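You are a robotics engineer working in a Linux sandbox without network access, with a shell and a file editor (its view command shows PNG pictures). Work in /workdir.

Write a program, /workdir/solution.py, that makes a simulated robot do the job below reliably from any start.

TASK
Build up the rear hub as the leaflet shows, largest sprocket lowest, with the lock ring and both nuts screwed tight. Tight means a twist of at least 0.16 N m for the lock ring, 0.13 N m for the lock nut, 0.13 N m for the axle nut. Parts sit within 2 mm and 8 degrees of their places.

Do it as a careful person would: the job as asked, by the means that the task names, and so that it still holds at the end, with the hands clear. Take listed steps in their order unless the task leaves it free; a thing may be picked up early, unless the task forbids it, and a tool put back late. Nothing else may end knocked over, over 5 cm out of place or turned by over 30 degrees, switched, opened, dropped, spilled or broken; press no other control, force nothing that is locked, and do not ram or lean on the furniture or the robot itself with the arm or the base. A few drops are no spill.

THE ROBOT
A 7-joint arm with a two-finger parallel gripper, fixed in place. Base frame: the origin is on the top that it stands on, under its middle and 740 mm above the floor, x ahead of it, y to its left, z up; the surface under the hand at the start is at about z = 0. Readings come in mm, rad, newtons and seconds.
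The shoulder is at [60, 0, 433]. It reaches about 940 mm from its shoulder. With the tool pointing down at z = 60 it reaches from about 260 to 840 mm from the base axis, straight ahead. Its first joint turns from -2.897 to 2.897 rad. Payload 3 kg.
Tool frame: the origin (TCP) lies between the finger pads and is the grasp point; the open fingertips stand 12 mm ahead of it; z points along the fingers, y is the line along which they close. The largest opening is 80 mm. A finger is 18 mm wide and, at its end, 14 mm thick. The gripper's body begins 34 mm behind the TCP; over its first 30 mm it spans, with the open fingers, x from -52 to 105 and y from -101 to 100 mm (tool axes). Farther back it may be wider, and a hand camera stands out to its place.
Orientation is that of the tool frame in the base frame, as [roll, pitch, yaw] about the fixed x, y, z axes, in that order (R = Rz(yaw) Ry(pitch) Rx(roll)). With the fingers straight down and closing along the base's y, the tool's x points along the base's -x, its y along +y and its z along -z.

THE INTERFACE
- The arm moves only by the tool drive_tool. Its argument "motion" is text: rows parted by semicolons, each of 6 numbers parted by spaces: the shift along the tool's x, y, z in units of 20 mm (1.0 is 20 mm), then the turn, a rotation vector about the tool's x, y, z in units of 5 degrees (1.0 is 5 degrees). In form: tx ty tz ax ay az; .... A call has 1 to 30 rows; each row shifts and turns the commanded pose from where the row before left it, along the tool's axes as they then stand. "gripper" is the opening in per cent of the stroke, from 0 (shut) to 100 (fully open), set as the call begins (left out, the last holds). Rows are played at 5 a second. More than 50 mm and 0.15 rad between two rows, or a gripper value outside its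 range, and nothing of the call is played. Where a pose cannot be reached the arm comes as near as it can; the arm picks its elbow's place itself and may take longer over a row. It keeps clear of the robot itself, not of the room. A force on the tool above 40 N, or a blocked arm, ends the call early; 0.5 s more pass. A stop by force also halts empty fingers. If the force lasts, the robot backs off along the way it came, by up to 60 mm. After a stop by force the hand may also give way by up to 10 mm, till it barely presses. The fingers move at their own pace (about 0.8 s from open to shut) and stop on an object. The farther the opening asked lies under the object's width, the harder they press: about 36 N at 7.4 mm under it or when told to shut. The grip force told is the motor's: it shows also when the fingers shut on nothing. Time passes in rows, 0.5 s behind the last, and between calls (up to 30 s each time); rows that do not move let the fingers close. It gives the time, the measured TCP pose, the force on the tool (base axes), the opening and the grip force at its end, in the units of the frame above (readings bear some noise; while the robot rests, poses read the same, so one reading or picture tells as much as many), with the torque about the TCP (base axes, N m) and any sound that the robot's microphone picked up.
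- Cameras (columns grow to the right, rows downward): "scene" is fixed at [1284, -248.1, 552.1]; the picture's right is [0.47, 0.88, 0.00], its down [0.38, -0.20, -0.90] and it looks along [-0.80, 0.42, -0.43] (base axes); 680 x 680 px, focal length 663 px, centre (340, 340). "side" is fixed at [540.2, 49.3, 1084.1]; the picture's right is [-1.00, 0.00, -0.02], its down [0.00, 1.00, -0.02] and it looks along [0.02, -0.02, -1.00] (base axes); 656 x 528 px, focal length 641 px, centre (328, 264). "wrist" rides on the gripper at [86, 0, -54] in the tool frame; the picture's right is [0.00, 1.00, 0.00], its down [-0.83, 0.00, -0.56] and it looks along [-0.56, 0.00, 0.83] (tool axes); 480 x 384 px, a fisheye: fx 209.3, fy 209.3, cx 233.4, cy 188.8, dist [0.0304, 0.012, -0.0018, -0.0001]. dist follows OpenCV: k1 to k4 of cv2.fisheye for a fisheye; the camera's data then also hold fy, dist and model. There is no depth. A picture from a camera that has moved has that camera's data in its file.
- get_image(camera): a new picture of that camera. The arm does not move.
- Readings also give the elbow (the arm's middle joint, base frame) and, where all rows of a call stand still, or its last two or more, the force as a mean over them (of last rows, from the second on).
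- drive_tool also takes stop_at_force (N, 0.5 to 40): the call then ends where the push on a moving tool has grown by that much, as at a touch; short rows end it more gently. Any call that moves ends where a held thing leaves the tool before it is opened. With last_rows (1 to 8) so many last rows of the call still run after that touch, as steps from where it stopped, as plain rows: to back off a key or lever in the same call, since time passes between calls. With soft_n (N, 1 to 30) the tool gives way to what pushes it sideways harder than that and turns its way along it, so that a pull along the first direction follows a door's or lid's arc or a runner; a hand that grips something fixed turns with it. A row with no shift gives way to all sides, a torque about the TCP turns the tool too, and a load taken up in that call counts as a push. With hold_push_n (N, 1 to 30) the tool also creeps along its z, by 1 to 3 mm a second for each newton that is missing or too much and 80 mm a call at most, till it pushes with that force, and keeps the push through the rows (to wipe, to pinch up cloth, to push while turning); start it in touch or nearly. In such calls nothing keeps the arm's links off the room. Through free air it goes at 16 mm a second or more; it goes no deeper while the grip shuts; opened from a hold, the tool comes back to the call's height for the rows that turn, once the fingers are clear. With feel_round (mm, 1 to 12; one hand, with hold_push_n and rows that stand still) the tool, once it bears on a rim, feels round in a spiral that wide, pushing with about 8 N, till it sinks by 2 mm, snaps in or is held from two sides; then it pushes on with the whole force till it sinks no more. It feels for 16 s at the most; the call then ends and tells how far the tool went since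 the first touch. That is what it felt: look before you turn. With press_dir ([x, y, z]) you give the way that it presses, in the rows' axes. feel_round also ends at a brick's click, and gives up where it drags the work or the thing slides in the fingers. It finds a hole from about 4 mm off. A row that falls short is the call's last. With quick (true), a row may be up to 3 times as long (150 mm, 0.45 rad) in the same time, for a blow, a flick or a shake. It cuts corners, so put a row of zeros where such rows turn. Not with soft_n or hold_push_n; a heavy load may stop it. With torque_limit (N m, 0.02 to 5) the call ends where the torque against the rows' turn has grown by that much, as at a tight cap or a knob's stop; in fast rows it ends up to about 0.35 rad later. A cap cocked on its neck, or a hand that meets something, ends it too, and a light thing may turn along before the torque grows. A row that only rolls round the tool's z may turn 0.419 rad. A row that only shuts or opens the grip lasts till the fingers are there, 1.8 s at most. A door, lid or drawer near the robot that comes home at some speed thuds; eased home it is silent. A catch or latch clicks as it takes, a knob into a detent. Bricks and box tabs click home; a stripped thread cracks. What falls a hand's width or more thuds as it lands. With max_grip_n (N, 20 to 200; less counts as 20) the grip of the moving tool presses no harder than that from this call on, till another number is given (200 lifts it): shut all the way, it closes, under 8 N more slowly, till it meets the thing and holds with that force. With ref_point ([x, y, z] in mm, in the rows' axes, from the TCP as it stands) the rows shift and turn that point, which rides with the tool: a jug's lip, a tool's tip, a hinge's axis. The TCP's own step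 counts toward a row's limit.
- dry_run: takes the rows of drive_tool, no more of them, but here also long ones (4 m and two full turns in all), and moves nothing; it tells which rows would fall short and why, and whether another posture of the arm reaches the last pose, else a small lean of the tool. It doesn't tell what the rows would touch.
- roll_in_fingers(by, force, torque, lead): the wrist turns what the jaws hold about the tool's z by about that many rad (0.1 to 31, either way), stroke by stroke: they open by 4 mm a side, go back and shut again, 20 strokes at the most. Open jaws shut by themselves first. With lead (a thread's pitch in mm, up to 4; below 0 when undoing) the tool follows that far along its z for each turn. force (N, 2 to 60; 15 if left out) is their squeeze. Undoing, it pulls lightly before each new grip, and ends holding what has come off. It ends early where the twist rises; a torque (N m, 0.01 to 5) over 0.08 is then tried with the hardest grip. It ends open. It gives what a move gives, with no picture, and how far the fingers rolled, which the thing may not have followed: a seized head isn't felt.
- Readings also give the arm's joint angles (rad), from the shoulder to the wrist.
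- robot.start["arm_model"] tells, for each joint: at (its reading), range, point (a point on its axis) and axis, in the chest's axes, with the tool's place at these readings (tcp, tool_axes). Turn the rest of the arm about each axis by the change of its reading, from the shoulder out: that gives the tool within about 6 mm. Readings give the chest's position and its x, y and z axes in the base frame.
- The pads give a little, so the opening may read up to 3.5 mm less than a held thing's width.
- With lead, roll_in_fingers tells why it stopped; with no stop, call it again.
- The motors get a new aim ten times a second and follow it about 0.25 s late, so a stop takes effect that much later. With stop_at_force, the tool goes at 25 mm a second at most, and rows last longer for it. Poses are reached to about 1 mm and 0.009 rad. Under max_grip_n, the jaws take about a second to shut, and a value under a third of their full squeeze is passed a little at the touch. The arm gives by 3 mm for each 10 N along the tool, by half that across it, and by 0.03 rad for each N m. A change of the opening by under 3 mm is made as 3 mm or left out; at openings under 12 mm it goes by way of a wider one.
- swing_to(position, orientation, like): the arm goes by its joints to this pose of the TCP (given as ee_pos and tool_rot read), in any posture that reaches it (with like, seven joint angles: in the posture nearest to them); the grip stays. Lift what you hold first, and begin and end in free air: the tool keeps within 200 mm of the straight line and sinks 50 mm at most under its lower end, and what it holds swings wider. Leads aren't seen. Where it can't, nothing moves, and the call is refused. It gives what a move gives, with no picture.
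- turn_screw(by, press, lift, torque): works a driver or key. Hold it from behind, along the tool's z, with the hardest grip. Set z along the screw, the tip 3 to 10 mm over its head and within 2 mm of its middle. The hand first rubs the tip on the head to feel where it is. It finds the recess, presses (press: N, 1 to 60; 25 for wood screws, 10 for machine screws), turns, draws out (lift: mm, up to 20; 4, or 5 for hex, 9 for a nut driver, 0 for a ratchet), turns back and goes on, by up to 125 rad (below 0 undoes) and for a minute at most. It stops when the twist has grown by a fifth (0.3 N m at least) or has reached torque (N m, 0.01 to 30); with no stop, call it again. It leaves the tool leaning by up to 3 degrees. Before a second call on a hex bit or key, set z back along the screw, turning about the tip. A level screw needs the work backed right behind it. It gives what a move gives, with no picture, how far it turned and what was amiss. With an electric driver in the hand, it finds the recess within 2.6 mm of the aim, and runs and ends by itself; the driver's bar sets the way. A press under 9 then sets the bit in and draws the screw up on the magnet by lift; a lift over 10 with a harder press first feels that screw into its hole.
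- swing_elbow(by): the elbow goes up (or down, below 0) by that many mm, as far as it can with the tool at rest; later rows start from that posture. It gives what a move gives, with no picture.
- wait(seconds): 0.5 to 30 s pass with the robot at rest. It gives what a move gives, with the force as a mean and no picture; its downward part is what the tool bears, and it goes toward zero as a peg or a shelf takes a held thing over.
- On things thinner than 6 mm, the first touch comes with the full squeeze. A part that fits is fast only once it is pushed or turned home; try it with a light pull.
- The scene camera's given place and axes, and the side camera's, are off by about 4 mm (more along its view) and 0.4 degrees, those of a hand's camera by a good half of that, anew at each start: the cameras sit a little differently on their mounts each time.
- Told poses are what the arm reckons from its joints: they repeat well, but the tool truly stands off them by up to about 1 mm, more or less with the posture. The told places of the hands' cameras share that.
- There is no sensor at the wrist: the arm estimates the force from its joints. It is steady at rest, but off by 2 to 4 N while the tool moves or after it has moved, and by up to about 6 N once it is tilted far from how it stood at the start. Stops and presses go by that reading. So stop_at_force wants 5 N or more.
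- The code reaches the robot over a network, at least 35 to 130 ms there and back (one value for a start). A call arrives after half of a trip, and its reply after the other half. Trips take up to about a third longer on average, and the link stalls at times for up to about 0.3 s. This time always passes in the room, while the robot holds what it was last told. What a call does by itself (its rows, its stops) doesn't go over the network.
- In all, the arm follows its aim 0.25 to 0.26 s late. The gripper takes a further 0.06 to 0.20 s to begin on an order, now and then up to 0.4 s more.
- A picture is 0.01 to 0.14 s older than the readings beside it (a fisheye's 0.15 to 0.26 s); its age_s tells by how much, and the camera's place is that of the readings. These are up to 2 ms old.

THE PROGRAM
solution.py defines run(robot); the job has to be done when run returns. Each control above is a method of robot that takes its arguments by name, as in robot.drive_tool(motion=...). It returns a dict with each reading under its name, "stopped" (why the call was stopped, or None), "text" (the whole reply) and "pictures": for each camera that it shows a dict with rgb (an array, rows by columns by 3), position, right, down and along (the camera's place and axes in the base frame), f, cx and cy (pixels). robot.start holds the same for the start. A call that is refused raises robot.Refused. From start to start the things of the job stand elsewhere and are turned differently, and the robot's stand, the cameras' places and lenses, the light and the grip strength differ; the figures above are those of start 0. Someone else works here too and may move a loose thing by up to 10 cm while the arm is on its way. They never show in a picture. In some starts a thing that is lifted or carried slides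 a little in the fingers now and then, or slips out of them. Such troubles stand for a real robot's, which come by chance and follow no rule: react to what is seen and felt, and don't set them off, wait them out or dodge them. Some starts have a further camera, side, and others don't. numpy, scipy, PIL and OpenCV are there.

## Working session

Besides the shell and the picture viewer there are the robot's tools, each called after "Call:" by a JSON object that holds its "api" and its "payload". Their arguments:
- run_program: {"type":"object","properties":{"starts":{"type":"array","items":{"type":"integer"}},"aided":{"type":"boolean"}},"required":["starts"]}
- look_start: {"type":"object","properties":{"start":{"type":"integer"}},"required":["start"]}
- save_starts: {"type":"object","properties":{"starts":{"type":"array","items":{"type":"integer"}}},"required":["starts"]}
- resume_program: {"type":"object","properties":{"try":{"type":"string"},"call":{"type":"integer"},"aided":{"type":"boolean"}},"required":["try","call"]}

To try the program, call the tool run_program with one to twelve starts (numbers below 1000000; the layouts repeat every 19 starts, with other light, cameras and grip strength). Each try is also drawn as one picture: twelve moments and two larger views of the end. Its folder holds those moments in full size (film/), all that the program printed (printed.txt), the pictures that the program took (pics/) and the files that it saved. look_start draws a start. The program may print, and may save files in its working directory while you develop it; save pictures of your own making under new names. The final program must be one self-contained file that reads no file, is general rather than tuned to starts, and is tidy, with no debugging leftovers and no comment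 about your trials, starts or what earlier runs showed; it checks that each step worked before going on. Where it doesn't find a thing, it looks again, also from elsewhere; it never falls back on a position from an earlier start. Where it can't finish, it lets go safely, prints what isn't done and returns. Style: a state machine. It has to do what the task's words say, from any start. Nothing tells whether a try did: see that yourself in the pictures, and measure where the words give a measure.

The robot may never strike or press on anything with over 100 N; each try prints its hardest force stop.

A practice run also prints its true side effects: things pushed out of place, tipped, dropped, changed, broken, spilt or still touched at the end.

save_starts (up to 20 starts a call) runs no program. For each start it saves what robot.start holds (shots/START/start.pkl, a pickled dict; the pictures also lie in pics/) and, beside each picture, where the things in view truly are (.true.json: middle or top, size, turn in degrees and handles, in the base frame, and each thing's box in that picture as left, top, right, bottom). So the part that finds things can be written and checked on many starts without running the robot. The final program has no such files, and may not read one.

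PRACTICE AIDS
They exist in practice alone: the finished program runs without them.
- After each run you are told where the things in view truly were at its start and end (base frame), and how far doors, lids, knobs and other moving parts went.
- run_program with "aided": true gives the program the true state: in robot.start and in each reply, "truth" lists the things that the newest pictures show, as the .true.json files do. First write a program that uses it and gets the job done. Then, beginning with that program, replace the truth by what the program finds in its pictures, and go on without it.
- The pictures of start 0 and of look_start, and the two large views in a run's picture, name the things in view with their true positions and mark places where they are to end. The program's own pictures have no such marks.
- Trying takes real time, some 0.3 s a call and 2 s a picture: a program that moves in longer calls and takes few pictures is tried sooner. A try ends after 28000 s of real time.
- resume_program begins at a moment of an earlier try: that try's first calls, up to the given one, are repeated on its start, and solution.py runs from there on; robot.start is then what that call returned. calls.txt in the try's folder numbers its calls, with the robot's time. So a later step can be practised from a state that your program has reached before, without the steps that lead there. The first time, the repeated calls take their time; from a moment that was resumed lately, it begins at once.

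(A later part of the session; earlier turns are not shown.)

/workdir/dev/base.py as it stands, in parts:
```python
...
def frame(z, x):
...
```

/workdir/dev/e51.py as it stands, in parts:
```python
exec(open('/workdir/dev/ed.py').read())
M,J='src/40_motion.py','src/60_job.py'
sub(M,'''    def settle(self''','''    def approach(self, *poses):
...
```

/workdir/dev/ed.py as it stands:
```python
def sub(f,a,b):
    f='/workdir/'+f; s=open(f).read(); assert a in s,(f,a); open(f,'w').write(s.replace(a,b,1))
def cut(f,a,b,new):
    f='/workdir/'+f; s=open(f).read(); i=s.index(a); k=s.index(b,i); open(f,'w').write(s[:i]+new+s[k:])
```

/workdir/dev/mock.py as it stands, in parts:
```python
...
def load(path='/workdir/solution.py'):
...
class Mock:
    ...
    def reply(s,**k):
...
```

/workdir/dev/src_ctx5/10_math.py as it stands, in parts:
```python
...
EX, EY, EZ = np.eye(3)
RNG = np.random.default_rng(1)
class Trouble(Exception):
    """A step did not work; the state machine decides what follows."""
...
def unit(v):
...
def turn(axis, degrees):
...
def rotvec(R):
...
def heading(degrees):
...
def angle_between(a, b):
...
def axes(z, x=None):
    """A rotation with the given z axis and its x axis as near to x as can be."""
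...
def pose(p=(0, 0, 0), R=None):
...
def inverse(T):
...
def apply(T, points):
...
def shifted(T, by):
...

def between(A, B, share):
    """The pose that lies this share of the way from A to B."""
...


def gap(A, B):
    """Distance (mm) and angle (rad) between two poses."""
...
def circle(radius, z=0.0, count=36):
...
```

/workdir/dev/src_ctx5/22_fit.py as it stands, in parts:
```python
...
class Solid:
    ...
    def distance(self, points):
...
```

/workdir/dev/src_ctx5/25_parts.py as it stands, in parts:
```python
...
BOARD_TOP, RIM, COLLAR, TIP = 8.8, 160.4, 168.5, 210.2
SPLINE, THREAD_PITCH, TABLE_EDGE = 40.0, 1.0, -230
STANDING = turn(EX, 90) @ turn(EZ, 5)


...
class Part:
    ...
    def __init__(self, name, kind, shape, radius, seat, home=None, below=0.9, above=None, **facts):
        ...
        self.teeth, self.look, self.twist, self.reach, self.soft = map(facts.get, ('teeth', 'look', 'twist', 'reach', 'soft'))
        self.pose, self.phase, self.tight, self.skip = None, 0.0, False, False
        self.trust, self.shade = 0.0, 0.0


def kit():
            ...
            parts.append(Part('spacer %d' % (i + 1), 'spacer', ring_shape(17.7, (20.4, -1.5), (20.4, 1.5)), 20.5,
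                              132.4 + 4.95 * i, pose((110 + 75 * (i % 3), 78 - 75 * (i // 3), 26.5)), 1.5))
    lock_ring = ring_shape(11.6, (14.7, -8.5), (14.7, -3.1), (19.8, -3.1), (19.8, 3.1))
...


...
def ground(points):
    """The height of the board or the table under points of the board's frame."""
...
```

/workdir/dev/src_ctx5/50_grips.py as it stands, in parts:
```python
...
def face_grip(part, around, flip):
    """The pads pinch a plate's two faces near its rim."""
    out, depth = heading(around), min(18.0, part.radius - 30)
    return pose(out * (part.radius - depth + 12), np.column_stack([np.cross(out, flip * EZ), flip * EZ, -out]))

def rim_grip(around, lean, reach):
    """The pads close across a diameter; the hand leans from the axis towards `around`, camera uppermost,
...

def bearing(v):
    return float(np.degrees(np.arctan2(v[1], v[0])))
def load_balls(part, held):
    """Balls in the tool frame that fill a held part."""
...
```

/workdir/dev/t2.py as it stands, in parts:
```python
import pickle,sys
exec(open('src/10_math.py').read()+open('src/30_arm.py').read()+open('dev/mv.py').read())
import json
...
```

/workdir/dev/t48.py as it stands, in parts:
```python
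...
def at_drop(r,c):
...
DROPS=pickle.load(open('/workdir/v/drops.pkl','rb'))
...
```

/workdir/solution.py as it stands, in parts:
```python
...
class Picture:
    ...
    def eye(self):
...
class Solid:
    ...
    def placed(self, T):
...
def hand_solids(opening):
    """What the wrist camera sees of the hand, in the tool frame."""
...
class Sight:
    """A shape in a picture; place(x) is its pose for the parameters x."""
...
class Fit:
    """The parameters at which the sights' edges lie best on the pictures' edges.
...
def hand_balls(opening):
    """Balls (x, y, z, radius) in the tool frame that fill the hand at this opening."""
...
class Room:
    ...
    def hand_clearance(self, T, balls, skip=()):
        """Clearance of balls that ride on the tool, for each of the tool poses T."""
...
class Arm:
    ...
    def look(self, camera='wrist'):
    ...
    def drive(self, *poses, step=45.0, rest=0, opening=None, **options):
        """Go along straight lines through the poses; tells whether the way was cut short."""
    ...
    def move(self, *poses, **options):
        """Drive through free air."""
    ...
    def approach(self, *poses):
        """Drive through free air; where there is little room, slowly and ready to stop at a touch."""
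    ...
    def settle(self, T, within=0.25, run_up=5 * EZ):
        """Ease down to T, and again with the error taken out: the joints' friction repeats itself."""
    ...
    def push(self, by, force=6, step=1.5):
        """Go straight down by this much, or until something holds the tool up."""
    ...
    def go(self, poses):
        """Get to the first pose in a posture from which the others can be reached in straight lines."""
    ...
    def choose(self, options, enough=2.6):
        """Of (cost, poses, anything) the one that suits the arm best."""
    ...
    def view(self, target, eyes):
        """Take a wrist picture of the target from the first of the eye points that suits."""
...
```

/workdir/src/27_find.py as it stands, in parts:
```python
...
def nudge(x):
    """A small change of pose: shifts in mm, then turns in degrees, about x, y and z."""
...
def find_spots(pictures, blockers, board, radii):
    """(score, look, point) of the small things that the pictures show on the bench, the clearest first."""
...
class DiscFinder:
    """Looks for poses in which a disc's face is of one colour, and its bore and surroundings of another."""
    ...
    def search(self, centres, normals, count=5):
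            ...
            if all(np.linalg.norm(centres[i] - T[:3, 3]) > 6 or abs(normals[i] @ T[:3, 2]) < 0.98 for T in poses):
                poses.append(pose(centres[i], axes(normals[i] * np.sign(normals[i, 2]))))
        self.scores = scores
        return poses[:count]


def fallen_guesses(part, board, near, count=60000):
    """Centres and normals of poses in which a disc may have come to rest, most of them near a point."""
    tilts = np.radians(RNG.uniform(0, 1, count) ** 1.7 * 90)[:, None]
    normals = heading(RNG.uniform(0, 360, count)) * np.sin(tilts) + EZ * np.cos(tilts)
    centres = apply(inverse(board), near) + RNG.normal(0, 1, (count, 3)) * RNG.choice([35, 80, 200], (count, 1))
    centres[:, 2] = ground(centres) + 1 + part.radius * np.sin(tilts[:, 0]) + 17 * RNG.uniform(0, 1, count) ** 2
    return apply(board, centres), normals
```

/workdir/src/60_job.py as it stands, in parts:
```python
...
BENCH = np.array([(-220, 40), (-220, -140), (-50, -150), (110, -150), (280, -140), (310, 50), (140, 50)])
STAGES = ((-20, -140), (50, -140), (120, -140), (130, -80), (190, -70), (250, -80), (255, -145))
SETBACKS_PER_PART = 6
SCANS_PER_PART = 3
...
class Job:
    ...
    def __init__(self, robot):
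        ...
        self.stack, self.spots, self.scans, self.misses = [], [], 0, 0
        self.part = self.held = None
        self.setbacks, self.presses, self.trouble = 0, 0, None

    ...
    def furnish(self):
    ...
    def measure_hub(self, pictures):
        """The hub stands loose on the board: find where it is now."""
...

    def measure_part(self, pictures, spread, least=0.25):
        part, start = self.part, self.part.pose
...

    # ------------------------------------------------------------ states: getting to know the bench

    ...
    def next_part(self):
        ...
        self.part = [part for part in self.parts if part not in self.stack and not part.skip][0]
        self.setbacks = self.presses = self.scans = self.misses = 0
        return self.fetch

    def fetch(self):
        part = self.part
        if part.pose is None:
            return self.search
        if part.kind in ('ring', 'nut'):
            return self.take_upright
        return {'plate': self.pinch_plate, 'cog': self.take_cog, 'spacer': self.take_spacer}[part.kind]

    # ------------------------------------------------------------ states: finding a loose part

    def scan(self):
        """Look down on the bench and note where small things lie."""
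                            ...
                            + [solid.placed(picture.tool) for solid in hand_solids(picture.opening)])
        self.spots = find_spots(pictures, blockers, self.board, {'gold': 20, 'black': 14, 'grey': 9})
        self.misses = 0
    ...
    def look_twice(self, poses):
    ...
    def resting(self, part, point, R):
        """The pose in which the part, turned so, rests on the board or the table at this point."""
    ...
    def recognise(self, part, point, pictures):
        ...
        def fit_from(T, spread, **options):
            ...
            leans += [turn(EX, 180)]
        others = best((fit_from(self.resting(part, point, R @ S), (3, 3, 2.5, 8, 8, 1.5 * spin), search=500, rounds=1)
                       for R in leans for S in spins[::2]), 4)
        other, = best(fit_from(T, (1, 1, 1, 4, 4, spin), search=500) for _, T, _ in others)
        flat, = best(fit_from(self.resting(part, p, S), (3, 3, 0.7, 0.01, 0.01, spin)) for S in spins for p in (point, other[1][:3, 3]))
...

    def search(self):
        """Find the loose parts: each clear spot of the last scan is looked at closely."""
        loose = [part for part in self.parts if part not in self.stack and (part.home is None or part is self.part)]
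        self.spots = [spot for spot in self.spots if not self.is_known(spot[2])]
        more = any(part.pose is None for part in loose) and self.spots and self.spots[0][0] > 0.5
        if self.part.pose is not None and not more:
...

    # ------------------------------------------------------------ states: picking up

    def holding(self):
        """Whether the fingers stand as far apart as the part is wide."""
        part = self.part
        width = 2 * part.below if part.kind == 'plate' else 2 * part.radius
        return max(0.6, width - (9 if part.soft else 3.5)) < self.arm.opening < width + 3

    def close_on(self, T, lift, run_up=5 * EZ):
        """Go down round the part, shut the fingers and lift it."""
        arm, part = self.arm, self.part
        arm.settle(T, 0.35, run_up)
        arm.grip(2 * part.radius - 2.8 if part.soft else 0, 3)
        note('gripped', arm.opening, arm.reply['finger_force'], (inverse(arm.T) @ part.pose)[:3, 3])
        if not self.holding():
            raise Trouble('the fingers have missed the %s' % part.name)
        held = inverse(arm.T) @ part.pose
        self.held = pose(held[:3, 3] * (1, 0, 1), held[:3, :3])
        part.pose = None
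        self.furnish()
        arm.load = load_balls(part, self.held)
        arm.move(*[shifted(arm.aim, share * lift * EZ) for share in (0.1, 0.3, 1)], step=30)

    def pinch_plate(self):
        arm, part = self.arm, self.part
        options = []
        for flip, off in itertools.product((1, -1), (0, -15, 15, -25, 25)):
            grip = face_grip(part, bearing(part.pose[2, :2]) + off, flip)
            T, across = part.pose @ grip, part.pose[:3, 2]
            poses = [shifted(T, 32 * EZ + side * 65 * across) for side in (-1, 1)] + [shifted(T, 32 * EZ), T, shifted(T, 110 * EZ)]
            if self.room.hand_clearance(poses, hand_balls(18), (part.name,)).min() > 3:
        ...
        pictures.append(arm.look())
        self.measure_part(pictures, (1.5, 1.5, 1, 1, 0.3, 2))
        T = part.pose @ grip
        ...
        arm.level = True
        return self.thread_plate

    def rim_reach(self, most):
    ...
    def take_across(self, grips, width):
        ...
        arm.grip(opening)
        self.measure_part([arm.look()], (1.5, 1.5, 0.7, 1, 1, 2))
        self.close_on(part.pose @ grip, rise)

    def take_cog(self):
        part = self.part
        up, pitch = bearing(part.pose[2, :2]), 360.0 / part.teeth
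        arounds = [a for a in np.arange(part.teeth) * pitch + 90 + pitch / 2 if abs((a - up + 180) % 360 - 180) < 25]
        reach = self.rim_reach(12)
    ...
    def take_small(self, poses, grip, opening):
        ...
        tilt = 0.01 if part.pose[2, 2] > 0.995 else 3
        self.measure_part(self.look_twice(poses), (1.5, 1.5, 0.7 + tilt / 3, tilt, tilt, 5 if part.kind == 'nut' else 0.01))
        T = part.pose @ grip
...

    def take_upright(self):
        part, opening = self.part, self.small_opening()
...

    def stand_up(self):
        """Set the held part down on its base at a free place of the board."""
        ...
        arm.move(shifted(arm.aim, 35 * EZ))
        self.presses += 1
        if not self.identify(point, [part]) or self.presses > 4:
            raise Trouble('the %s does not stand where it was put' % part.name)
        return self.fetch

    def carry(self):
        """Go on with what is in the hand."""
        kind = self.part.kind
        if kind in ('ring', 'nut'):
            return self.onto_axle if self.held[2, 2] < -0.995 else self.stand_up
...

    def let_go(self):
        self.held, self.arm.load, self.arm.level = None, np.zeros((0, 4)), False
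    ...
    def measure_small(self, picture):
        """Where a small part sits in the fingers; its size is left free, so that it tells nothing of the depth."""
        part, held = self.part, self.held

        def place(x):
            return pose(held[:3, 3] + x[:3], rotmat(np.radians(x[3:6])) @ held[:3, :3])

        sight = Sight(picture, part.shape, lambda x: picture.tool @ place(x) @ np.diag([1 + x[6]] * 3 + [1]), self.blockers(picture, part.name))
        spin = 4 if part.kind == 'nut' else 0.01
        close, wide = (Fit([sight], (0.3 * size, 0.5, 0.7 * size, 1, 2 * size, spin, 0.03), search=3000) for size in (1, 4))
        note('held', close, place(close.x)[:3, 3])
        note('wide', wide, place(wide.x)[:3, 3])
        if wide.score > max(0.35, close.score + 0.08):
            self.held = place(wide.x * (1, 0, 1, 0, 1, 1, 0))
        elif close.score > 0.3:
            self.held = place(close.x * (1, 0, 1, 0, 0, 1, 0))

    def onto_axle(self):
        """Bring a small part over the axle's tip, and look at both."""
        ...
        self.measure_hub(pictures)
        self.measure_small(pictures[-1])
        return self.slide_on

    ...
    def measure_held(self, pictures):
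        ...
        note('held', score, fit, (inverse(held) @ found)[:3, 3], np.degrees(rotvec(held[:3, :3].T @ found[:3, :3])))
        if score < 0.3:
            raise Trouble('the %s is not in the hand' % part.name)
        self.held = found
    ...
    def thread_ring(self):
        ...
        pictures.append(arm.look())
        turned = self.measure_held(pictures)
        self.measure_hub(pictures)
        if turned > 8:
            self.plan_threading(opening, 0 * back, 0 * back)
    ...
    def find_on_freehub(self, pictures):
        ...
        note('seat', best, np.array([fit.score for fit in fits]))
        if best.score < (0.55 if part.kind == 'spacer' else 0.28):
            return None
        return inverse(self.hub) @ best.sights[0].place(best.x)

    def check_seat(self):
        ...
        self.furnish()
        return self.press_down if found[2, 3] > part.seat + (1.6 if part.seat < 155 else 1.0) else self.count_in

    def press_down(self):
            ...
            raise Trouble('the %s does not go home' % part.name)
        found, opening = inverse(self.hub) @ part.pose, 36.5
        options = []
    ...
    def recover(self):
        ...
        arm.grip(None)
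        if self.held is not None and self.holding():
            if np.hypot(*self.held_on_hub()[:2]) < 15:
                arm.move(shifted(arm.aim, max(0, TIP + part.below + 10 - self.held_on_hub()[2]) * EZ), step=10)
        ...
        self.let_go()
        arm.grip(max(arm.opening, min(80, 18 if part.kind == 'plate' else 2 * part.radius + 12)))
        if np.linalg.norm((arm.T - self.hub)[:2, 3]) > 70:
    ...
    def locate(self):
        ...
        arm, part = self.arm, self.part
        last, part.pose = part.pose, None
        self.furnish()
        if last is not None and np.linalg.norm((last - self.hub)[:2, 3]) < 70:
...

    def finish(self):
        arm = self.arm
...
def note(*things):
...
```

```bash
cd /workdir && rm -rf dev/src_ctx6 && cp -r src dev/src_ctx6 && cat > /tmp/e1.py <<'E'
exec(open('/workdir/dev/ed.py').read())
J='src/60_job.py'; G='src/50_grips.py'; F='src/27_find.py'; P='src/25_parts.py'
# ---- parts
sub(P,"""        self.pose, self.phase, self.tight, self.skip""","""        self.disc, self.small = kind in ('plate', 'cog'), kind in ('ring', 'nut')
        self.spins = np.arange(-3, 4) * 180 / self.teeth if self.teeth else (-10, 0, 10) if self.disc else (0,)
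        self.pose, self.phase, self.tight, self.skip""")
sub(P,"78 - 75 * (i // 3), 26.5)), 1.5))","78 - 75 * (i // 3), 26.5)), 1.5, look='red'))")
sub(P,"STANDING = turn(EX, 90) @ turn(EZ, 5)","STANDING = turn(EX, 90) @ turn(EZ, 5)\nSPOT_RADII = {'gold': 20, 'black': 14, 'grey': 9, 'red': 20}")
sub('src/10_math.py',"def between(A, B, share):","""def turned(T, axis, degrees):
    return T @ pose(R=turn(axis, degrees))


def between(A, B, share):""")
# ---- finder
sub(F,"        self.scores = scores\n","")
cut(F,"def fallen_guesses","    return apply(board, centres), normals",'''def fallen_guesses(part, board, near, count=60000):
    """Centres and normals of poses in which a disc may have come to rest: many near a point, some in its slot."""
    tilts = np.radians(RNG.uniform(0, 1, count) ** 1.7 * 90)[:, None]
    normals = heading(RNG.uniform(0, 360, count)) * np.sin(tilts) + EZ * np.cos(tilts)
    centres = apply(inverse(board), near) + RNG.normal(0, 1, (count, 3)) * RNG.choice([35, 80, 200], (count, 1))
    centres[:, 2] = ground(centres) + 1 + part.radius * np.sin(tilts[:, 0]) + 17 * RNG.uniform(0, 1, count) ** 2
    scatter = RNG.normal(0, 1, (2, count // 20, 3))
    centres[::20] = part.home[:3, 3] + scatter[0] * (15, 4, 4)
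    normals[::20] = unit(part.home[:3, 2] + 0.08 * scatter[1])
''')
sub(F,"    return apply(board, centres), normals","    return apply(board, centres), normals @ board[:3, :3].T")
sub(F,"poses.append(pose(centres[i], axes(normals[i] * np.sign(normals[i, 2]))))","poses.append(pose(centres[i], axes(normals[i])))")
# ---- grips
sub(G,"min(18.0, part.radius - 30)","np.clip(part.radius - 30, 14, 18)")
sub(G,"def bearing(v):",'''def edge_grip(part, towards, side, lean, reach):
    """One pad stands in a plate's bore and the other on its rim."""
    return pose(heading(towards) * (part.radius + 15.3) / 2) @ rim_grip(towards + side * 90, lean, reach)


def valleys(part):
    """The directions in which a pad lies firmly on a thin part's rim."""
    return (np.arange(part.teeth or 24) + 0.5) * 360 / (part.teeth or 24)


def bearing(v):''')
# ---- job
sub(J,"SETBACKS_PER_PART = 6","SETBACKS_PER_PART = 9")
sub(J,"""        self.part = self.held = None
        self.setbacks, self.presses, self.trouble = 0, 0, None""","""        self.part = self.held = self.last = self.trouble = None
        self.width, self.setbacks, self.presses, self.misfits = 0, 0, 0, 0""")
cut(J,"    def measure_part(","    # ------------------------------------------------------------ states: getting to know",'''    def best_fit(self, pictures, starts, spread, bias=None, **options):
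        """(score, pose) of the part from the best of the first guesses. A held part's poses are in the tool frame."""
        part, found = self.part, []
        blockers = [self.blockers(picture, part.name) for picture in pictures]
        for start in starts:
            guesses = [start if self.held is None else picture.tool @ start for picture in pictures]
            fit = Fit([Sight(picture, part.shape, lambda x, T=T: T @ nudge(x), solids)
                       for picture, T, solids in zip(pictures, guesses, blockers)], spread, **options)
            found.append((fit.score * min(1, fit.support / 40) + (bias(start) if bias else 0), start @ nudge(fit.x), fit))
        best = max(found, key=lambda result: result[0])
        note('fit', part.name, best[0], best[2], 'of', len(found), np.sort([f[0] for f in found])[::-1][1:5])
        return best[:2]

    def aim_at(self, pictures, spread, grip):
        """Measure the part once more, and give the tool's pose for the grip.
        After a mishap only its splines and holes tell how a sprocket is turned."""
        part = self.part
        score, found = self.best_fit(pictures, [part.pose], spread)
        if score < 0.25:
            raise Trouble('the %s is not where it was' % part.name)
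        part.pose = found
        if part.teeth and self.setbacks:
            starts = [turned(found, EZ, spin) for spin in np.arange(0, 360 / np.gcd(part.teeth, 9), 3)]
            part.pose = self.best_fit(pictures, starts, (0.3, 0.3, 0.3, 0.3, 0.3, 2), search=0)[1]
            note('respin', bearing((inverse(found) @ part.pose)[:3, 0]))
        self.furnish()
        return found @ grip

''')
cut(J,"    def fetch(self):","    # ------------------------------------------------------------ states: finding a loose",'''    def fetch(self):
        part = self.part
        if part.pose is None:
            return self.search
        if part.home is not None:
            home = self.board @ part.home
            if abs(part.pose[2, 3] - home[2, 3]) > 4 or abs(part.pose[:3, 2] @ home[:3, 2]) < 0.993 or self.setbacks in (3, 6):
                return self.take_fallen
        return {'plate': self.pinch_plate, 'cog': self.take_cog, 'spacer': self.take_spacer}.get(part.kind, self.take_upright)

''')
sub(J,"        self.spots = find_spots(pictures, blockers, self.board, {'gold': 20, 'black': 14, 'grey': 9})",
"        self.spots = find_spots(pictures, blockers, self.board, {part.look: SPOT_RADII[part.look] for part in self.loose()})")
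sub(J,"""        others = best((fit_from(self.resting(part, point, R @ S), (3, 3, 2.5, 8, 8, 1.5 * spin), search=500, rounds=1)
                       for R in leans for S in spins[::2]), 4)
""","""        starts = [self.resting(part, point, R @ S) for R in leans for S in spins[::2]]
        if part.home is not None:
            starts += [shifted(T, up * EZ) for T in starts[::3] + [self.resting(part, point, np.eye(3))] for up in (8, 16)]
        others = best((fit_from(T, (3, 3, 2.5, 8, 8, 1.5 * spin), search=500, rounds=1) for T in starts), 4)
""")
sub(J,'''    def search(self):
        """Find the loose parts: each clear spot of the last scan is looked at closely."""
        loose = [part for part in self.parts if part not in self.stack and (part.home is None or part is self.part)]
        self.spots = [spot for spot in self.spots if not self.is_known(spot[2])]
''','''    def loose(self):
        """The parts to look out for."""
        if not self.part.small:
            return [self.part]
        return [part for part in self.parts if part not in self.stack and (part.home is None or part is self.part)]

    def search(self):
        """Find the loose parts: each clear spot of the last scan is looked at closely."""
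        loose = self.loose()
        self.spots = [spot for spot in self.spots if (spot[1] != 'red') == self.part.small and not self.is_known(spot[2])]
''')
sub(J,"        self.spots = find_spots(pictures, blockers, self.board, {part.look: SPOT_RADII[part.look] for part in self.loose()})",
"        self.spots = find_spots(pictures, blockers, self.board, SMALL_SPOTS if self.part.small else SPACER_SPOTS)")
sub(P,"SPOT_RADII = {'gold': 20, 'black': 14, 'grey': 9, 'red': 20}","SMALL_SPOTS, SPACER_SPOTS = {'gold': 20, 'black': 14, 'grey': 9}, {'red': 20}")
sub(J,"    # ------------------------------------------------------------ states: picking up\n",'''    def look_round(self, centre, sides):
        """Pictures of a place on the bench from these sides of the board, and from above."""
        pictures = []
        for out in [self.board[:3, :3] @ heading(side) for side in sides] + [0 * EZ]:
            eyes = [centre + far * out + height * EZ for far, height in ((120, 150), (110, 190), (80, 240), (30, 290))]
            try:
                pictures.append(self.arm.view(centre, eyes if out.any() else eyes[1:]))
            except Trouble:
                continue
        if not pictures:
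            raise Trouble('the arm can not look at the bench')
        return pictures

    def search_disc(self):
        """Look for a disc round where it last was, then all over the bench."""
        part, home = self.part, self.board @ self.part.home
        last = self.last[:3, 3] * (1, 1, 0)
        places = [last, last] + sorted(apply(self.board, np.c_[BENCH, 0 * BENCH[:, 0]]), key=lambda p: np.linalg.norm(p - last))
        if self.scans >= len(places):
            raise Trouble('the %s is nowhere to be seen' % part.name)
        centre = places[self.scans] + 35 * EZ
        pictures = self.look_round(centre, (135, 225, 315) if self.scans == 1 else (90, 270))
        self.scans += 1
        blockers = [self.room.solids(('table', 'column', 'board')) + [solid.placed(picture.tool) for solid in hand_solids(picture.opening)]
                    for picture in pictures]
        guesses = [self.last, home] + DiscFinder(part, pictures, blockers).search(*fallen_guesses(part, self.board, centre))
        starts = [turned(T, EZ, spin) for T in guesses for spin in part.spins]
        _, found = self.best_fit(pictures, starts, (2.5, 2.5, 2.5, 4, 4, 3), search=1000, most=300)
        score, found = self.best_fit(pictures, [turned(found, EZ, spin) for spin in part.spins], (1, 1, 1, 2, 2, 2))
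        note('disc at', score, apply(inverse(self.board), found[:3, 3]), 'tilt', angle_between(found[:3, 2], EZ))
        if score < 0.36:
            return self.search_disc
        self.scans = 0
        part.pose = turned(found, EX, 180 * (found[:3, 2] @ (EZ + 0.15 * home[:3, 2]) < 0))
        self.furnish()
        return self.fetch

    # ------------------------------------------------------------ states: picking up
''')
cut(J,"    def holding(self):","    def pinch_plate(self):",'''    def holding(self):
        """Whether the fingers stand as far apart as the part is wide; a pad may sink between teeth or into rubber."""
        slack = 15 if self.part.disc else 9 if self.part.soft else 3.5
        return max(0.6, self.width - slack) < self.arm.opening < self.width + 3

    def is_pinched(self):
        """Whether a disc is held by its faces."""
        return self.part.disc and self.width < 3

    def close_on(self, width, lift):
        """Shut the fingers on so much of the part, and lift it."""
        arm, part = self.arm, self.part
        self.width, self.misfits = width, 0
        arm.grip(width - 2.8 if part.soft else 0, 3)
        note('gripped', arm.opening, arm.reply['finger_force'], (inverse(arm.T) @ part.pose)[:3, 3])
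        if not self.holding():
            raise Trouble('the fingers have missed the %s' % part.name)
        held = inverse(arm.T) @ part.pose
        if self.is_pinched():
            held = pose(held[:3, 3] * (1, 0, 1), axes(np.sign(held[1, 2]) * EY, held[:3, 0]))
        elif part.kind != 'plate':
            held[1, 3] = 0
        self.held, part.pose = held, None
        self.furnish()
        arm.load, arm.level = load_balls(part, held), self.is_pinched()
        arm.move(*[shifted(arm.aim, share * lift * EZ) for share in (0.1, 0.3, 1)], step=30)

''')
cut(J,"        self.measure_part(pictures, (1.5, 1.5, 1, 1, 0.3, 2))","        return self.thread_plate\n",'''        T = self.aim_at(pictures, (1.5, 1.5, 1, 1, 0.3, 2), grip)
        arm.move(shifted(T, 32 * EZ))
        arm.settle(T, 0.35)
        self.close_on(2 * part.below, 110)
''')
sub(J,"""        self.measure_part([arm.look()], (1.5, 1.5, 0.7, 1, 1, 2))
        self.close_on(part.pose @ grip, rise)
""","""        arm.settle(self.aim_at([arm.look()], (1.5, 1.5, 0.7, 1, 1, 2), grip), 0.35)
        self.close_on(width, rise)
""")
sub(J,"""        up, pitch = bearing(part.pose[2, :2]), 360.0 / part.teeth
        arounds = [a for a in np.arange(part.teeth) * pitch + 90 + pitch / 2 if""","""        up = bearing(part.pose[2, :2])
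        arounds = [a for a in valleys(part) + 90 if""")
cut(J,"        self.measure_part(self.look_twice(poses), (1.5","    def take_upright",'''        T = self.aim_at(self.look_twice(poses), (1.5, 1.5, 0.7 + tilt / 3, tilt, tilt, 5 if part.kind == 'nut' else 0.01), grip)
        arm.approach(T @ pose((0, 0, -25)))
        arm.settle(T, 0.35, -7 * T[:3, 2])
        self.close_on(2 * part.radius, 60)

''')
sub(J,"    def stand_up(self):",'''    def deepest(self, grip_at, most, opening):
        """[(cost, grip)] with the longest reach under a thin part that has room; at the least the fingertips press on the ground."""
        part = self.part
        reaches = np.r_[np.linspace(most, 3.5, 3), part.below + 1.7]
        grips = np.array([grip_at(reach) for reach in reaches])
        tools = part.pose @ grips
        tools[-1, 2, 3] += 3
        free = np.flatnonzero(self.room.hand_clearance(tools, hand_balls(opening), (part.name,)) > (1.5, 1.5, 1.5, 0.5))
        return [((0, 0.1, 0.3, 0.8)[i], grips[i]) for i in free[:1]]

    def fallen_grips(self):
        """The kinds of grip for a thin part that has left its holder, the best first: (cost, grip)s, width and opening."""
        part = self.part
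        if part.disc:
            grips = [face_grip(part, around, flip) for around in range(0, 360, 10) for flip in (1, -1)]
            pinches = [(1 + (part.pose @ grip)[2, 2], grip) for grip in grips
                       if self.room.hand_clearance(part.pose @ grip, hand_balls(14), (part.name,))[0] > 2], 2 * part.below, 14
        if part.kind == 'plate':
            yield pinches
            opening = part.radius - 6
            yield [(cost + abs(lean - 45) / 40, grip) for towards, side, lean in itertools.product(valleys(part), (-1, 1), (35, 45, 53))
                   for cost, grip in self.deepest(functools.partial(edge_grip, part, towards, side, lean), 5, opening)], part.radius - 16.4, opening
            return
        opening, leans = min(80, 2 * part.radius + 8), (0, 20, 35) if part.small else (45, 52, 60)
        yield [(cost + abs(lean - leans[0]) / 30, grip) for towards, lean in itertools.product(valleys(part), leans)
               for cost, grip in self.deepest(functools.partial(rim_grip, towards + 90, lean), 4 if part.small else 7, opening)], 2 * part.radius, opening
        if part.disc:
            yield pinches

    def take_fallen(self):
        """Take a disc, a spacer or the washer as it lies."""
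        arm, part = self.arm, self.part
        for grips, width, opening in self.fallen_grips():
            plan = self.plan_small(grips, opening)
            note('fallen', len(grips), width, plan is not None)
            if plan is not None:
                break
        else:
            raise Trouble('the %s lies out of reach' % part.name)
        arm.grip(opening)
        T = self.aim_at(self.look_twice(plan[0]), (1.5, 1.5, 1, 2, 2, 2 if part.disc else 0.01), plan[1])
        note('grip', plan[1][:3, 3], plan[1][:3, 2], 'tool z', T[:3, 2])
        arm.approach(T @ pose((0, 0, -25)))
        last_way = -3.5 * T[:3, 2] if width < 3 else 3.5 * EZ
        arm.settle(shifted(T, last_way), 0.35, -7 * T[:3, 2])
        stopped = arm.drive(shifted(arm.aim, -last_way), step=1, stop_at_force=6)
        note('touch', stopped, arm.T[:3, 3] - T[:3, 3], arm.reply['force'])
        self.close_on(width, 90 if T[2, 3] > 100 else 60)
        return self.carry

    def stand_in_slot(self):
        """Stand a disc that can't be threaded as it is held in a free slot, to take it anew."""
        arm, part = self.arm, self.part
        self.misfits = -1
        if not self.is_pinched():
            self.measure_held([arm.look()])
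        opening, up, options = min(80, self.width + 10), bearing(-self.held[2, :2]), []
        slots = [other for other in self.parts if other.disc and (other is part or other in self.stack)]
        for slot, yaw, off in itertools.product(slots, (0, 180), (0, -15, 15, -30, 30)):
            standing = pose((*slot.home[:2, 3], 9 + part.radius), turn(EZ, yaw) @ turn(EX, 90) @ turn(EZ, 90 - up + off))
            T = self.board @ standing @ inverse(self.held)
            poses = [shifted(T, 45 * EZ), T, T @ pose((0, 0, -35))]
            if self.room.hand_clearance(poses, hand_balls(opening)).min() > 1.5:
                options.append(((slot.radius - part.radius) / 40 + abs(off) / 40 + 0.1 * gap(T, arm.T)[1], poses))
        poses = arm.choose(options)[1]
        arm.go(poses)
        T, height = poses[1], 28
        for shift in (0, 0.9, -0.9, 1.8, -1.8, 2.7, -2.7, 3.6, -3.6):
            arm.settle(shifted(T, shift * self.board[:3, 1] + height * EZ), 0.3, 2 * EZ)
            arm.push(height + 4, 5)
            height = arm.T[2, 3] - T[2, 3] + 3
            note('slot', shift, height - 3, arm.reply['force'], arm.opening)
            if height < 14.5:
                break
        else:
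            arm.move(poses[0])
            raise Trouble('the %s does not go into a slot' % part.name)
        part.pose = arm.T @ self.held
        arm.grip(opening)
        self.let_go()
        arm.move(arm.aim @ pose((0, 0, -35)), step=15)
        return self.locate

    def stand_up(self):''')
cut(J,"        kind = self.part.kind\n        if kind in ('ring', 'nut'):","    def let_go",'''        part = self.part
        if part.small:
            return self.onto_axle if self.held[2, 2] < -0.995 else self.stand_up
        if part.kind == 'plate':
            return self.thread_plate if self.is_pinched() and self.misfits < 1 else self.stand_in_slot
        return self.stand_in_slot if part.disc and (self.is_pinched() or self.misfits > 1) else self.thread_ring

''')
sub(J,'''its size is left free, so that it tells nothing of the depth."""''','''its size is left free, so that it tells nothing of the depth.
        Tells whether it is there at all: the jaws hardly feel the soft seal."""''')
sub(J,"""            self.held = place(close.x * (1, 0, 1, 0, 0, 1, 0))
""","""            self.held = place(close.x * (1, 0, 1, 0, 0, 1, 0))
        return not part.soft or self.arm.reply['finger_force'] > 1.5 or max(close.score, wide.score) > 0.25
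""")
sub(J,"""        self.measure_small(pictures[-1])
""","""        if not self.measure_small(pictures[-1]):
            raise Trouble('the %s is not in the hand' % part.name)
""")
cut(J,"        part, held = self.part, self.held\n        blockers = [self.blockers(picture, part.name) for picture in pictures]\n        spins, spin","        if score < 0.3:\n            raise Trouble('the %s is not in the hand'",'''        part, held = self.part, self.held
        spin, search = (3, 2000) if part.disc else (0.1, 4000)

        def bias(start):
            return -np.degrees(gap(held, start)[1]) / 1500

        starts = [turned(held, EZ, a) for a in part.spins]
        score, found = self.best_fit(pictures, starts, (1.5, 1.5, 1, 3, 3, spin), bias, search=search)
        if score < (0.42 if part.disc else 0.65):
            starts = [turned(turned(held, held[1, :3], tilt), EZ, a) for tilt in range(-40, 41, 10) for a in part.spins]
            score, found = max((score, found), self.best_fit(pictures, starts, (2.5, 2.5, 2, 4, 4, spin), bias, search=search),
                               key=lambda result: result[0])
        note('held', score, (inverse(held) @ found)[:3, 3], np.degrees(rotvec(held[:3, :3].T @ found[:3, :3])))
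''')
sub(J,"        turned = self.measure_held(pictures)\n        self.measure_hub(pictures)\n        if turned > 8:","        slid = self.measure_held(pictures)\n        self.measure_hub(pictures)\n        if slid > 8:")
sub(J,"""        if best.score < (0.55 if part.kind == 'spacer' else 0.28):
            return None
        return inverse(self.hub) @ best.sights[0].place(best.x)
""","""        if best.score > (0.28 if part.disc else 0.55):
            return inverse(self.hub) @ best.sights[0].place(best.x)
        cocked = [turned(self.hub @ pose((0, 0, RIM - tilt / 5), turn(heading(a), tilt)), EZ, spin)
                  for tilt in (0, 14, 28) for a in range(0, 360 if tilt else 1, 45) for spin in part.spins]
        score, found = self.best_fit(pictures, cocked, (2, 2, 3, 6, 6, 3), search=600, rounds=2, most=300)
        return inverse(self.hub) @ found if score > (0.42 if part.disc else 0.62) else None
""")
sub(J,"""        return self.press_down if found[2, 3] > part.seat + (1.6 if part.seat < 155 else 1.0) else self.count_in
""","""        if found[2, 3] < part.seat + (1.6 if part.seat < 155 else 1.0):
            return self.count_in
        self.presses += 1
        if self.presses > 12:
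            raise Trouble('the %s does not go home' % part.name)
        return self.take_fallen if self.presses % 4 == 0 and found[2, 3] > 153 else self.press_down
""")
sub(J,"""        self.presses += 1
        if self.presses > 8:
            raise Trouble('the %s does not go home' % part.name)
        found, opening""","""        found, opening""")
sub(J,"""        if self.held is not None and self.holding():
            if np.hypot""","""        if self.held is not None and self.holding() and (not part.soft or self.measure_small(arm.look())):
            self.misfits += 1
            if np.hypot""")
sub(J,"min(80, 18 if part.kind == 'plate' else 2 * part.radius + 12)))","min(80, self.width + 12)))")
cut(J,"        last, part.pose = part.pose, None\n","    def finish(self):",'''        if part.pose is not None:
            self.last, part.pose = part.pose, None
        self.furnish()
        if self.last is not None and np.linalg.norm((self.last - self.hub)[:2, 3]) < 70:
            picture = self.look_at_hub()
            self.measure_hub([picture])
            if part.small:
                score, height = self.find_on_axle(picture)
                if score > 0.38:
                    part.pose = self.hub @ pose((0, 0, height))
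                    arm.grip(self.small_opening() + 10)
                    arm.go([self.over_axle(TIP + 8), self.over_axle(RIM)])
                    return self.check_on_axle
            elif self.find_on_freehub([picture]) is not None:
                return self.check_seat
        if part.disc:
            return self.search_disc
        if part.home is not None:
            home = self.board @ part.home
            score, found = self.best_fit(self.look_round(home[:3, 3], (270,)), [home], (2, 2, 2, 5, 5, 0.01))
            if score > 0.55:
                part.pose = found
                self.furnish()
                return self.fetch
        if self.last is not None and part.small:
            self.spots.insert(0, (1.0, part.look, self.resting(part, self.last[:3, 3], np.eye(3))[:3, 3]))
        return self.search

''')
sub(J,"        self.setbacks = self.presses = self.scans = self.misses = 0\n","        self.setbacks = self.presses = self.scans = self.misses = 0\n        self.last = self.part.pose\n")
E
python /tmp/e1.py && dev/build.sh && python -m pyflakes solution.py 2>/dev/null | head; grep -n "measure_part\|close_on" src/60_job.py; for r in runs/020*; do awk '/== pinch_plate/{f=1} f&&/ x\[/{print $0; f=0}' $r/log.txt | sed 's/.*x\[\([^]]*\)\].*/\1/' | awk '{printf "%s ", $3}'; echo -n "| "; done
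```

```text
['calibrate', 'carry', 'check_on_axle', 'check_seat', 'count_in', 'fetch', 'finish', 'locate', 'next_part', 'onto_axle', 'pinch_plate', 'press_down', 'press_down_axle', 'recover', 'scan', 'screw_down', 'search', 'search_disc', 'slide_on', 'stand_in_slot', 'stand_up', 'survey', 'take_cog', 'take_fallen', 'take_slanted', 'take_spacer', 'thread_plate', 'thread_ring']
369:    def close_on(self, width, lift):
404:        self.close_on(2 * part.below, 110)
431:        self.close_on(width, rise)
479:        self.close_on(2 * part.radius, 60)
567:        self.close_on(width, 90 if T[2, 3] > 100 else 60)
-0.44 -0.63 -0.63 -0.71 | -0.19 -0.27 -0.24 -0.29 | -0.14 -0.53 -0.5 -0.59 | 0.08 0.16 0.02 -0.04 | -0.92 | -0.51 -0.08 0.33 -0.37 | 0.65 0.94 0.64 0.7 | 0.31 0.14 0.22 0.28 | -0.61 -0.3 -0.22 -0.09 | 0.9 1.11 0.57 0.75 | 0.23 0.43 0.21 -0.48 0.16 | 0.7 -0.12 0.18 0.52 | 
```

```bash
cd /workdir && cat > /tmp/e2.py <<'E'
exec(open('/workdir/dev/ed.py').read())
J='src/60_job.py'
sub(J,"self.setbacks = self.presses = self.scans = self.misses = 0\n","self.setbacks = self.presses = self.scans = self.misses = self.width = 0\n")
cut(J,"    def stand_in_slot(self):","        arm.go(poses)\n        T, height = poses[1], 28",'''    def plan_slot(self, opening):
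        """The way down into a free slot with the held disc, and back out of it."""
        arm, part = self.arm, self.part
        up, options = bearing(-self.held[2, :2]), []
        slots = [other for other in self.parts if other.disc and (other is part or other in self.stack)]
        for slot, yaw, off in itertools.product(slots, (0, 180), (0, -15, 15, -30, 30)):
            standing = pose((*slot.home[:2, 3], 9 + part.radius), turn(EZ, yaw) @ turn(EX, 90) @ turn(EZ, 90 - up + off))
            T = self.board @ standing @ inverse(self.held)
            poses = [shifted(T, 45 * EZ), T, T @ pose((0, 0, -35))]
            if self.room.hand_clearance(poses, hand_balls(opening)).min() > 1.5:
                options.append(((slot.radius - part.radius) / 40 + abs(off) / 40 + 0.1 * gap(T, arm.T)[1], poses))
        return arm.choose(options)[1]

    def stand_in_slot(self):
        """Stand a disc that can't be threaded as it is held in a free slot, to take it anew."""
        arm, part = self.arm, self.part
        self.misfits = -1
        if not self.is_pinched():
            self.measure_held([arm.look()])
        opening = min(80, self.width + 10)
        poses = self.plan_slot(opening)
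''')
E
python /tmp/e2.py && cat > dev/t51.py <<'E'
exec(open('/workdir/dev/t48.py').read().split("if __name__=='__main__':\n    A=")[0])
POSES=pickle.load(open('/workdir/v/drop_poses.pkl','rb'))
def job(a):
    (r,c,name,p,t,n),flat=a; j=at_drop(r,c); part=j.part; t0=time.time()
    if flat:
        rng=np.random.default_rng(c+int(r[9:]))
        while True:
            T=j.board@pose((*(part.home[:2,3]+rng.normal(0,70,2)),9.7),turn(EZ,rng.uniform(0,360)))
            T=j.resting(part,T[:3,3],T[:3,:3]); T[2,3]+=.3
            if j.room.distance(apply(T,circle(part.radius)),('table',)).min()>0.5 and j.room.distance(apply(T,circle(part.radius/2)),('table',)).min()>0.5 and apply(inverse(j.board),T[:3,3])[1]>-200: break
    elif 'spacer' in name: T=j.board@pose(p-np.array([0,0,.7]))
    else: T=POSES[(r,c)]
    if np.linalg.norm(T[:3,3]-apply(j.board,p))>8 and not flat: return r[9:]+' unknown'
    if T[2,2]<0: T=turned(T,EX,180)
    part.pose=T; j.furnish(); out='%s %s at %s t%d'%(r[9:],name[:5],apply(inverse(j.board),T[:3,3]).round(),angle_between(T[:3,2],EZ))
    for grips,width,op in j.fallen_grips():
        plan=j.plan_small(grips,op); out+=' [%d w%.0f]'%(len(grips),width)
        if plan: break
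    else: return out+' NONE'
    g=plan[1]; tip=apply(g,(-9,0,12))
    out+=' lean %.0f reach %.1f'%(angle_between(g[:3,2],-EZ),-tip[2])
    j.held=inverse(g); j.width=width; j.misfits=0; part.pose=None; j.furnish(); j.arm.T=j.arm.aim=plan[0][-1]; j.arm.load=load_balls(part,j.held)
    if part.disc:
        try: P=j.plan_slot(min(80,width+10))[1]@j.held; out+=' slot %s'%apply(inverse(j.board),P[:3,3]).round()
        except Trouble: out+=' NOSLOT'
    if part.kind!='plate' and width>3: out+=' low %s'%j.lowest(0,min(80,width+8))
    return out+' %.0fs'%(time.time()-t0)
if __name__=='__main__':
    with mp.Pool(2) as p:
        for s in p.imap(job,[(a,0) for a in DROPS]+[(a,1) for a in DROPS if 'spacer' not in a[2]]): print(s)
E
python dev/t51.py
```

```text
76 24 to at [-126.  -19.   24.] t15 [0 w2] [3 w34] lean 45 reach 5.0 slot [-175.   95.   59.] 1s
76 space at [73. 53. 10.] t0 [0 w41] NONE
77 unknown
78 28 to at [-202.  109.   22.] t20 [0 w2] [101 w42] lean 45 reach 5.0 slot [-205.   45.   67.] 1s
78 24 to at [-115.  -44.   46.] t47 [0 w2] [14 w34] lean 35 reach 5.0 slot [-175.   95.   59.] 1s
78 21 to at [-206.  -40.   22.] t14 [0 w2] [0 w28] NONE
78 space at [80. 54. 10.] t0 [0 w41] NONE
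79 24 to at [-109.  -45.   46.] t46 [0 w2] [10 w34] lean 35 reach 2.6 slot [-205.   45.   59.] 2s
79 21 to at [-226.  -77.   50.] t36 [0 w2] [59 w28] lean 45 reach 5.0 slot [-205.   45.   53.] 1s
79 space at [145.  47.  10.] t0 [0 w41] NONE
80 unknown
81 18 to at [-129. -110.   39.] t25 [13 w76] lean 52 reach 7.0 slot [-130.  -78.   47.] low 144.9 1s
81 space at [138.  53.  10.] t0 [0 w41] NONE
82 24 to at [-124.  -13.   24.] t15 [0 w2] [3 w34] lean 45 reach 2.6 slot [-175.   95.   59.] 1s
82 space at [80. 55. 10.] t0 [0 w41] NONE
83 21 to at [-231.  -16.   20.] t13 [0 w2] [62 w28] lean 35 reach 5.0 slot [-225.  -42.   53.] 2s
83 18 to at [-130. -111.   42.] t26 [16 w76] lean 45 reach 7.0 slot [-130.  -78.   47.] low 144.9 1s
83 space at [123.  52.  20.] t0 [4 w41] lean 45 reach 7.0 low 140.4 0s
84 18 to at [-132.  -37.   27.] t0 [14 w76] lean 45 reach 7.0 slot [-130.  -78.   47.] low 147.9 1s
84 16 to at [-106.  -28.   21.] t18 [2 w68] lean 52 reach 2.6 slot [-225. -110.   43.] low 149.9 1s
84 14 to at [-130. -193.    7.] t10 [9 w60] lean 45 reach 3.5 NOSLOT low 154.9 1s
84 space at [86.  1. 20.] t0 [3 w41] lean 52 reach 3.2 low 147.4 0s
85 24 to at [-132.  -25.   26.] t0 [0 w2] [13 w34] lean 45 reach 5.0 slot [-140.   -2.   59.] 1s
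87 spoke at [-320.    8.    8.] t6 [0 w2] [48 w46] NONE
87 unknown
76 24 to at [-292.   36.   10.] t0 [0 w2] [15 w34] lean 45 reach 2.6 slot [-140.   -2.   59.] 1s
77 spoke at [-255.  113.   10.] t0 [0 w2] [30 w46] lean 45 reach 2.7 slot [-175.   95.   71.] 1s
78 28 to at [-283.  143.   10.] t0 [0 w2] [82 w42] lean 45 reach 5.0 slot [-205.   45.   67.] 1s
78 24 to at [ -64. -106.   10.] t0 [0 w2] [8 w34] lean 45 reach 2.6 slot [-140.   -2.   59.] 1s
78 21 to at [-303.  -52.   10.] t0 [0 w2] [8 w28] lean 45 reach 2.6 slot [-175.   95.   53.] 1s
79 24 to at [-29. 143.  10.] t0 [0 w2] [30 w34] lean 45 reach 5.0 slot [-205.   45.   59.] 1s
79 21 to at [-300.   62.   10.] t0 [0 w2] [31 w28] lean 45 reach 2.6 slot [-205.   45.   53.] 1s
80 spoke at [-315.  121.   10.] t0 [0 w2] [94 w46] NONE
81 18 to at [ -52. -159.   10.] t0 [13 w76] lean 45 reach 2.6 slot [-130.  -78.   47.] low 144.9 1s
82 24 to at [-73. 147.  10.] t0 [0 w2] [53 w34] lean 45 reach 5.0 slot [-175.   95.   59.] 1s
83 21 to at [-282.    1.   10.] t0 [0 w2] [73 w28] lean 45 reach 2.6 slot [-225.  -42.   53.] 2s
83 18 to at [-107.   50.   10.] t0 [4 w76] lean 45 reach 2.6 slot [-130.  -78.   47.] low 144.9 1s
84 18 to at [ -70. -102.   10.] t0 [0 w76] [0 w2] NONE
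84 16 to at [-304.  -51.   10.] t0 [32 w68] lean 45 reach 2.6 NOSLOT low 149.9 1s
84 14 to at [ -25. -126.   10.] t0 [16 w60] lean 45 reach 2.6 NOSLOT low 154.9 1s
85 24 to at [-236.  164.   10.] t0 [0 w2] [90 w34] lean 45 reach 5.0 slot [-140.   -2.   59.] 1s
87 spoke at [-165.  202.    1.] t0 [0 w2] [128 w46] lean 45 reach 2.7 slot [-175.   95.   71.] 2s
87 28 to at [-290.   93.   10.] t0 [0 w2] [114 w42] lean 45 reach 2.6 slot [-205.   45.   67.] 1s
```

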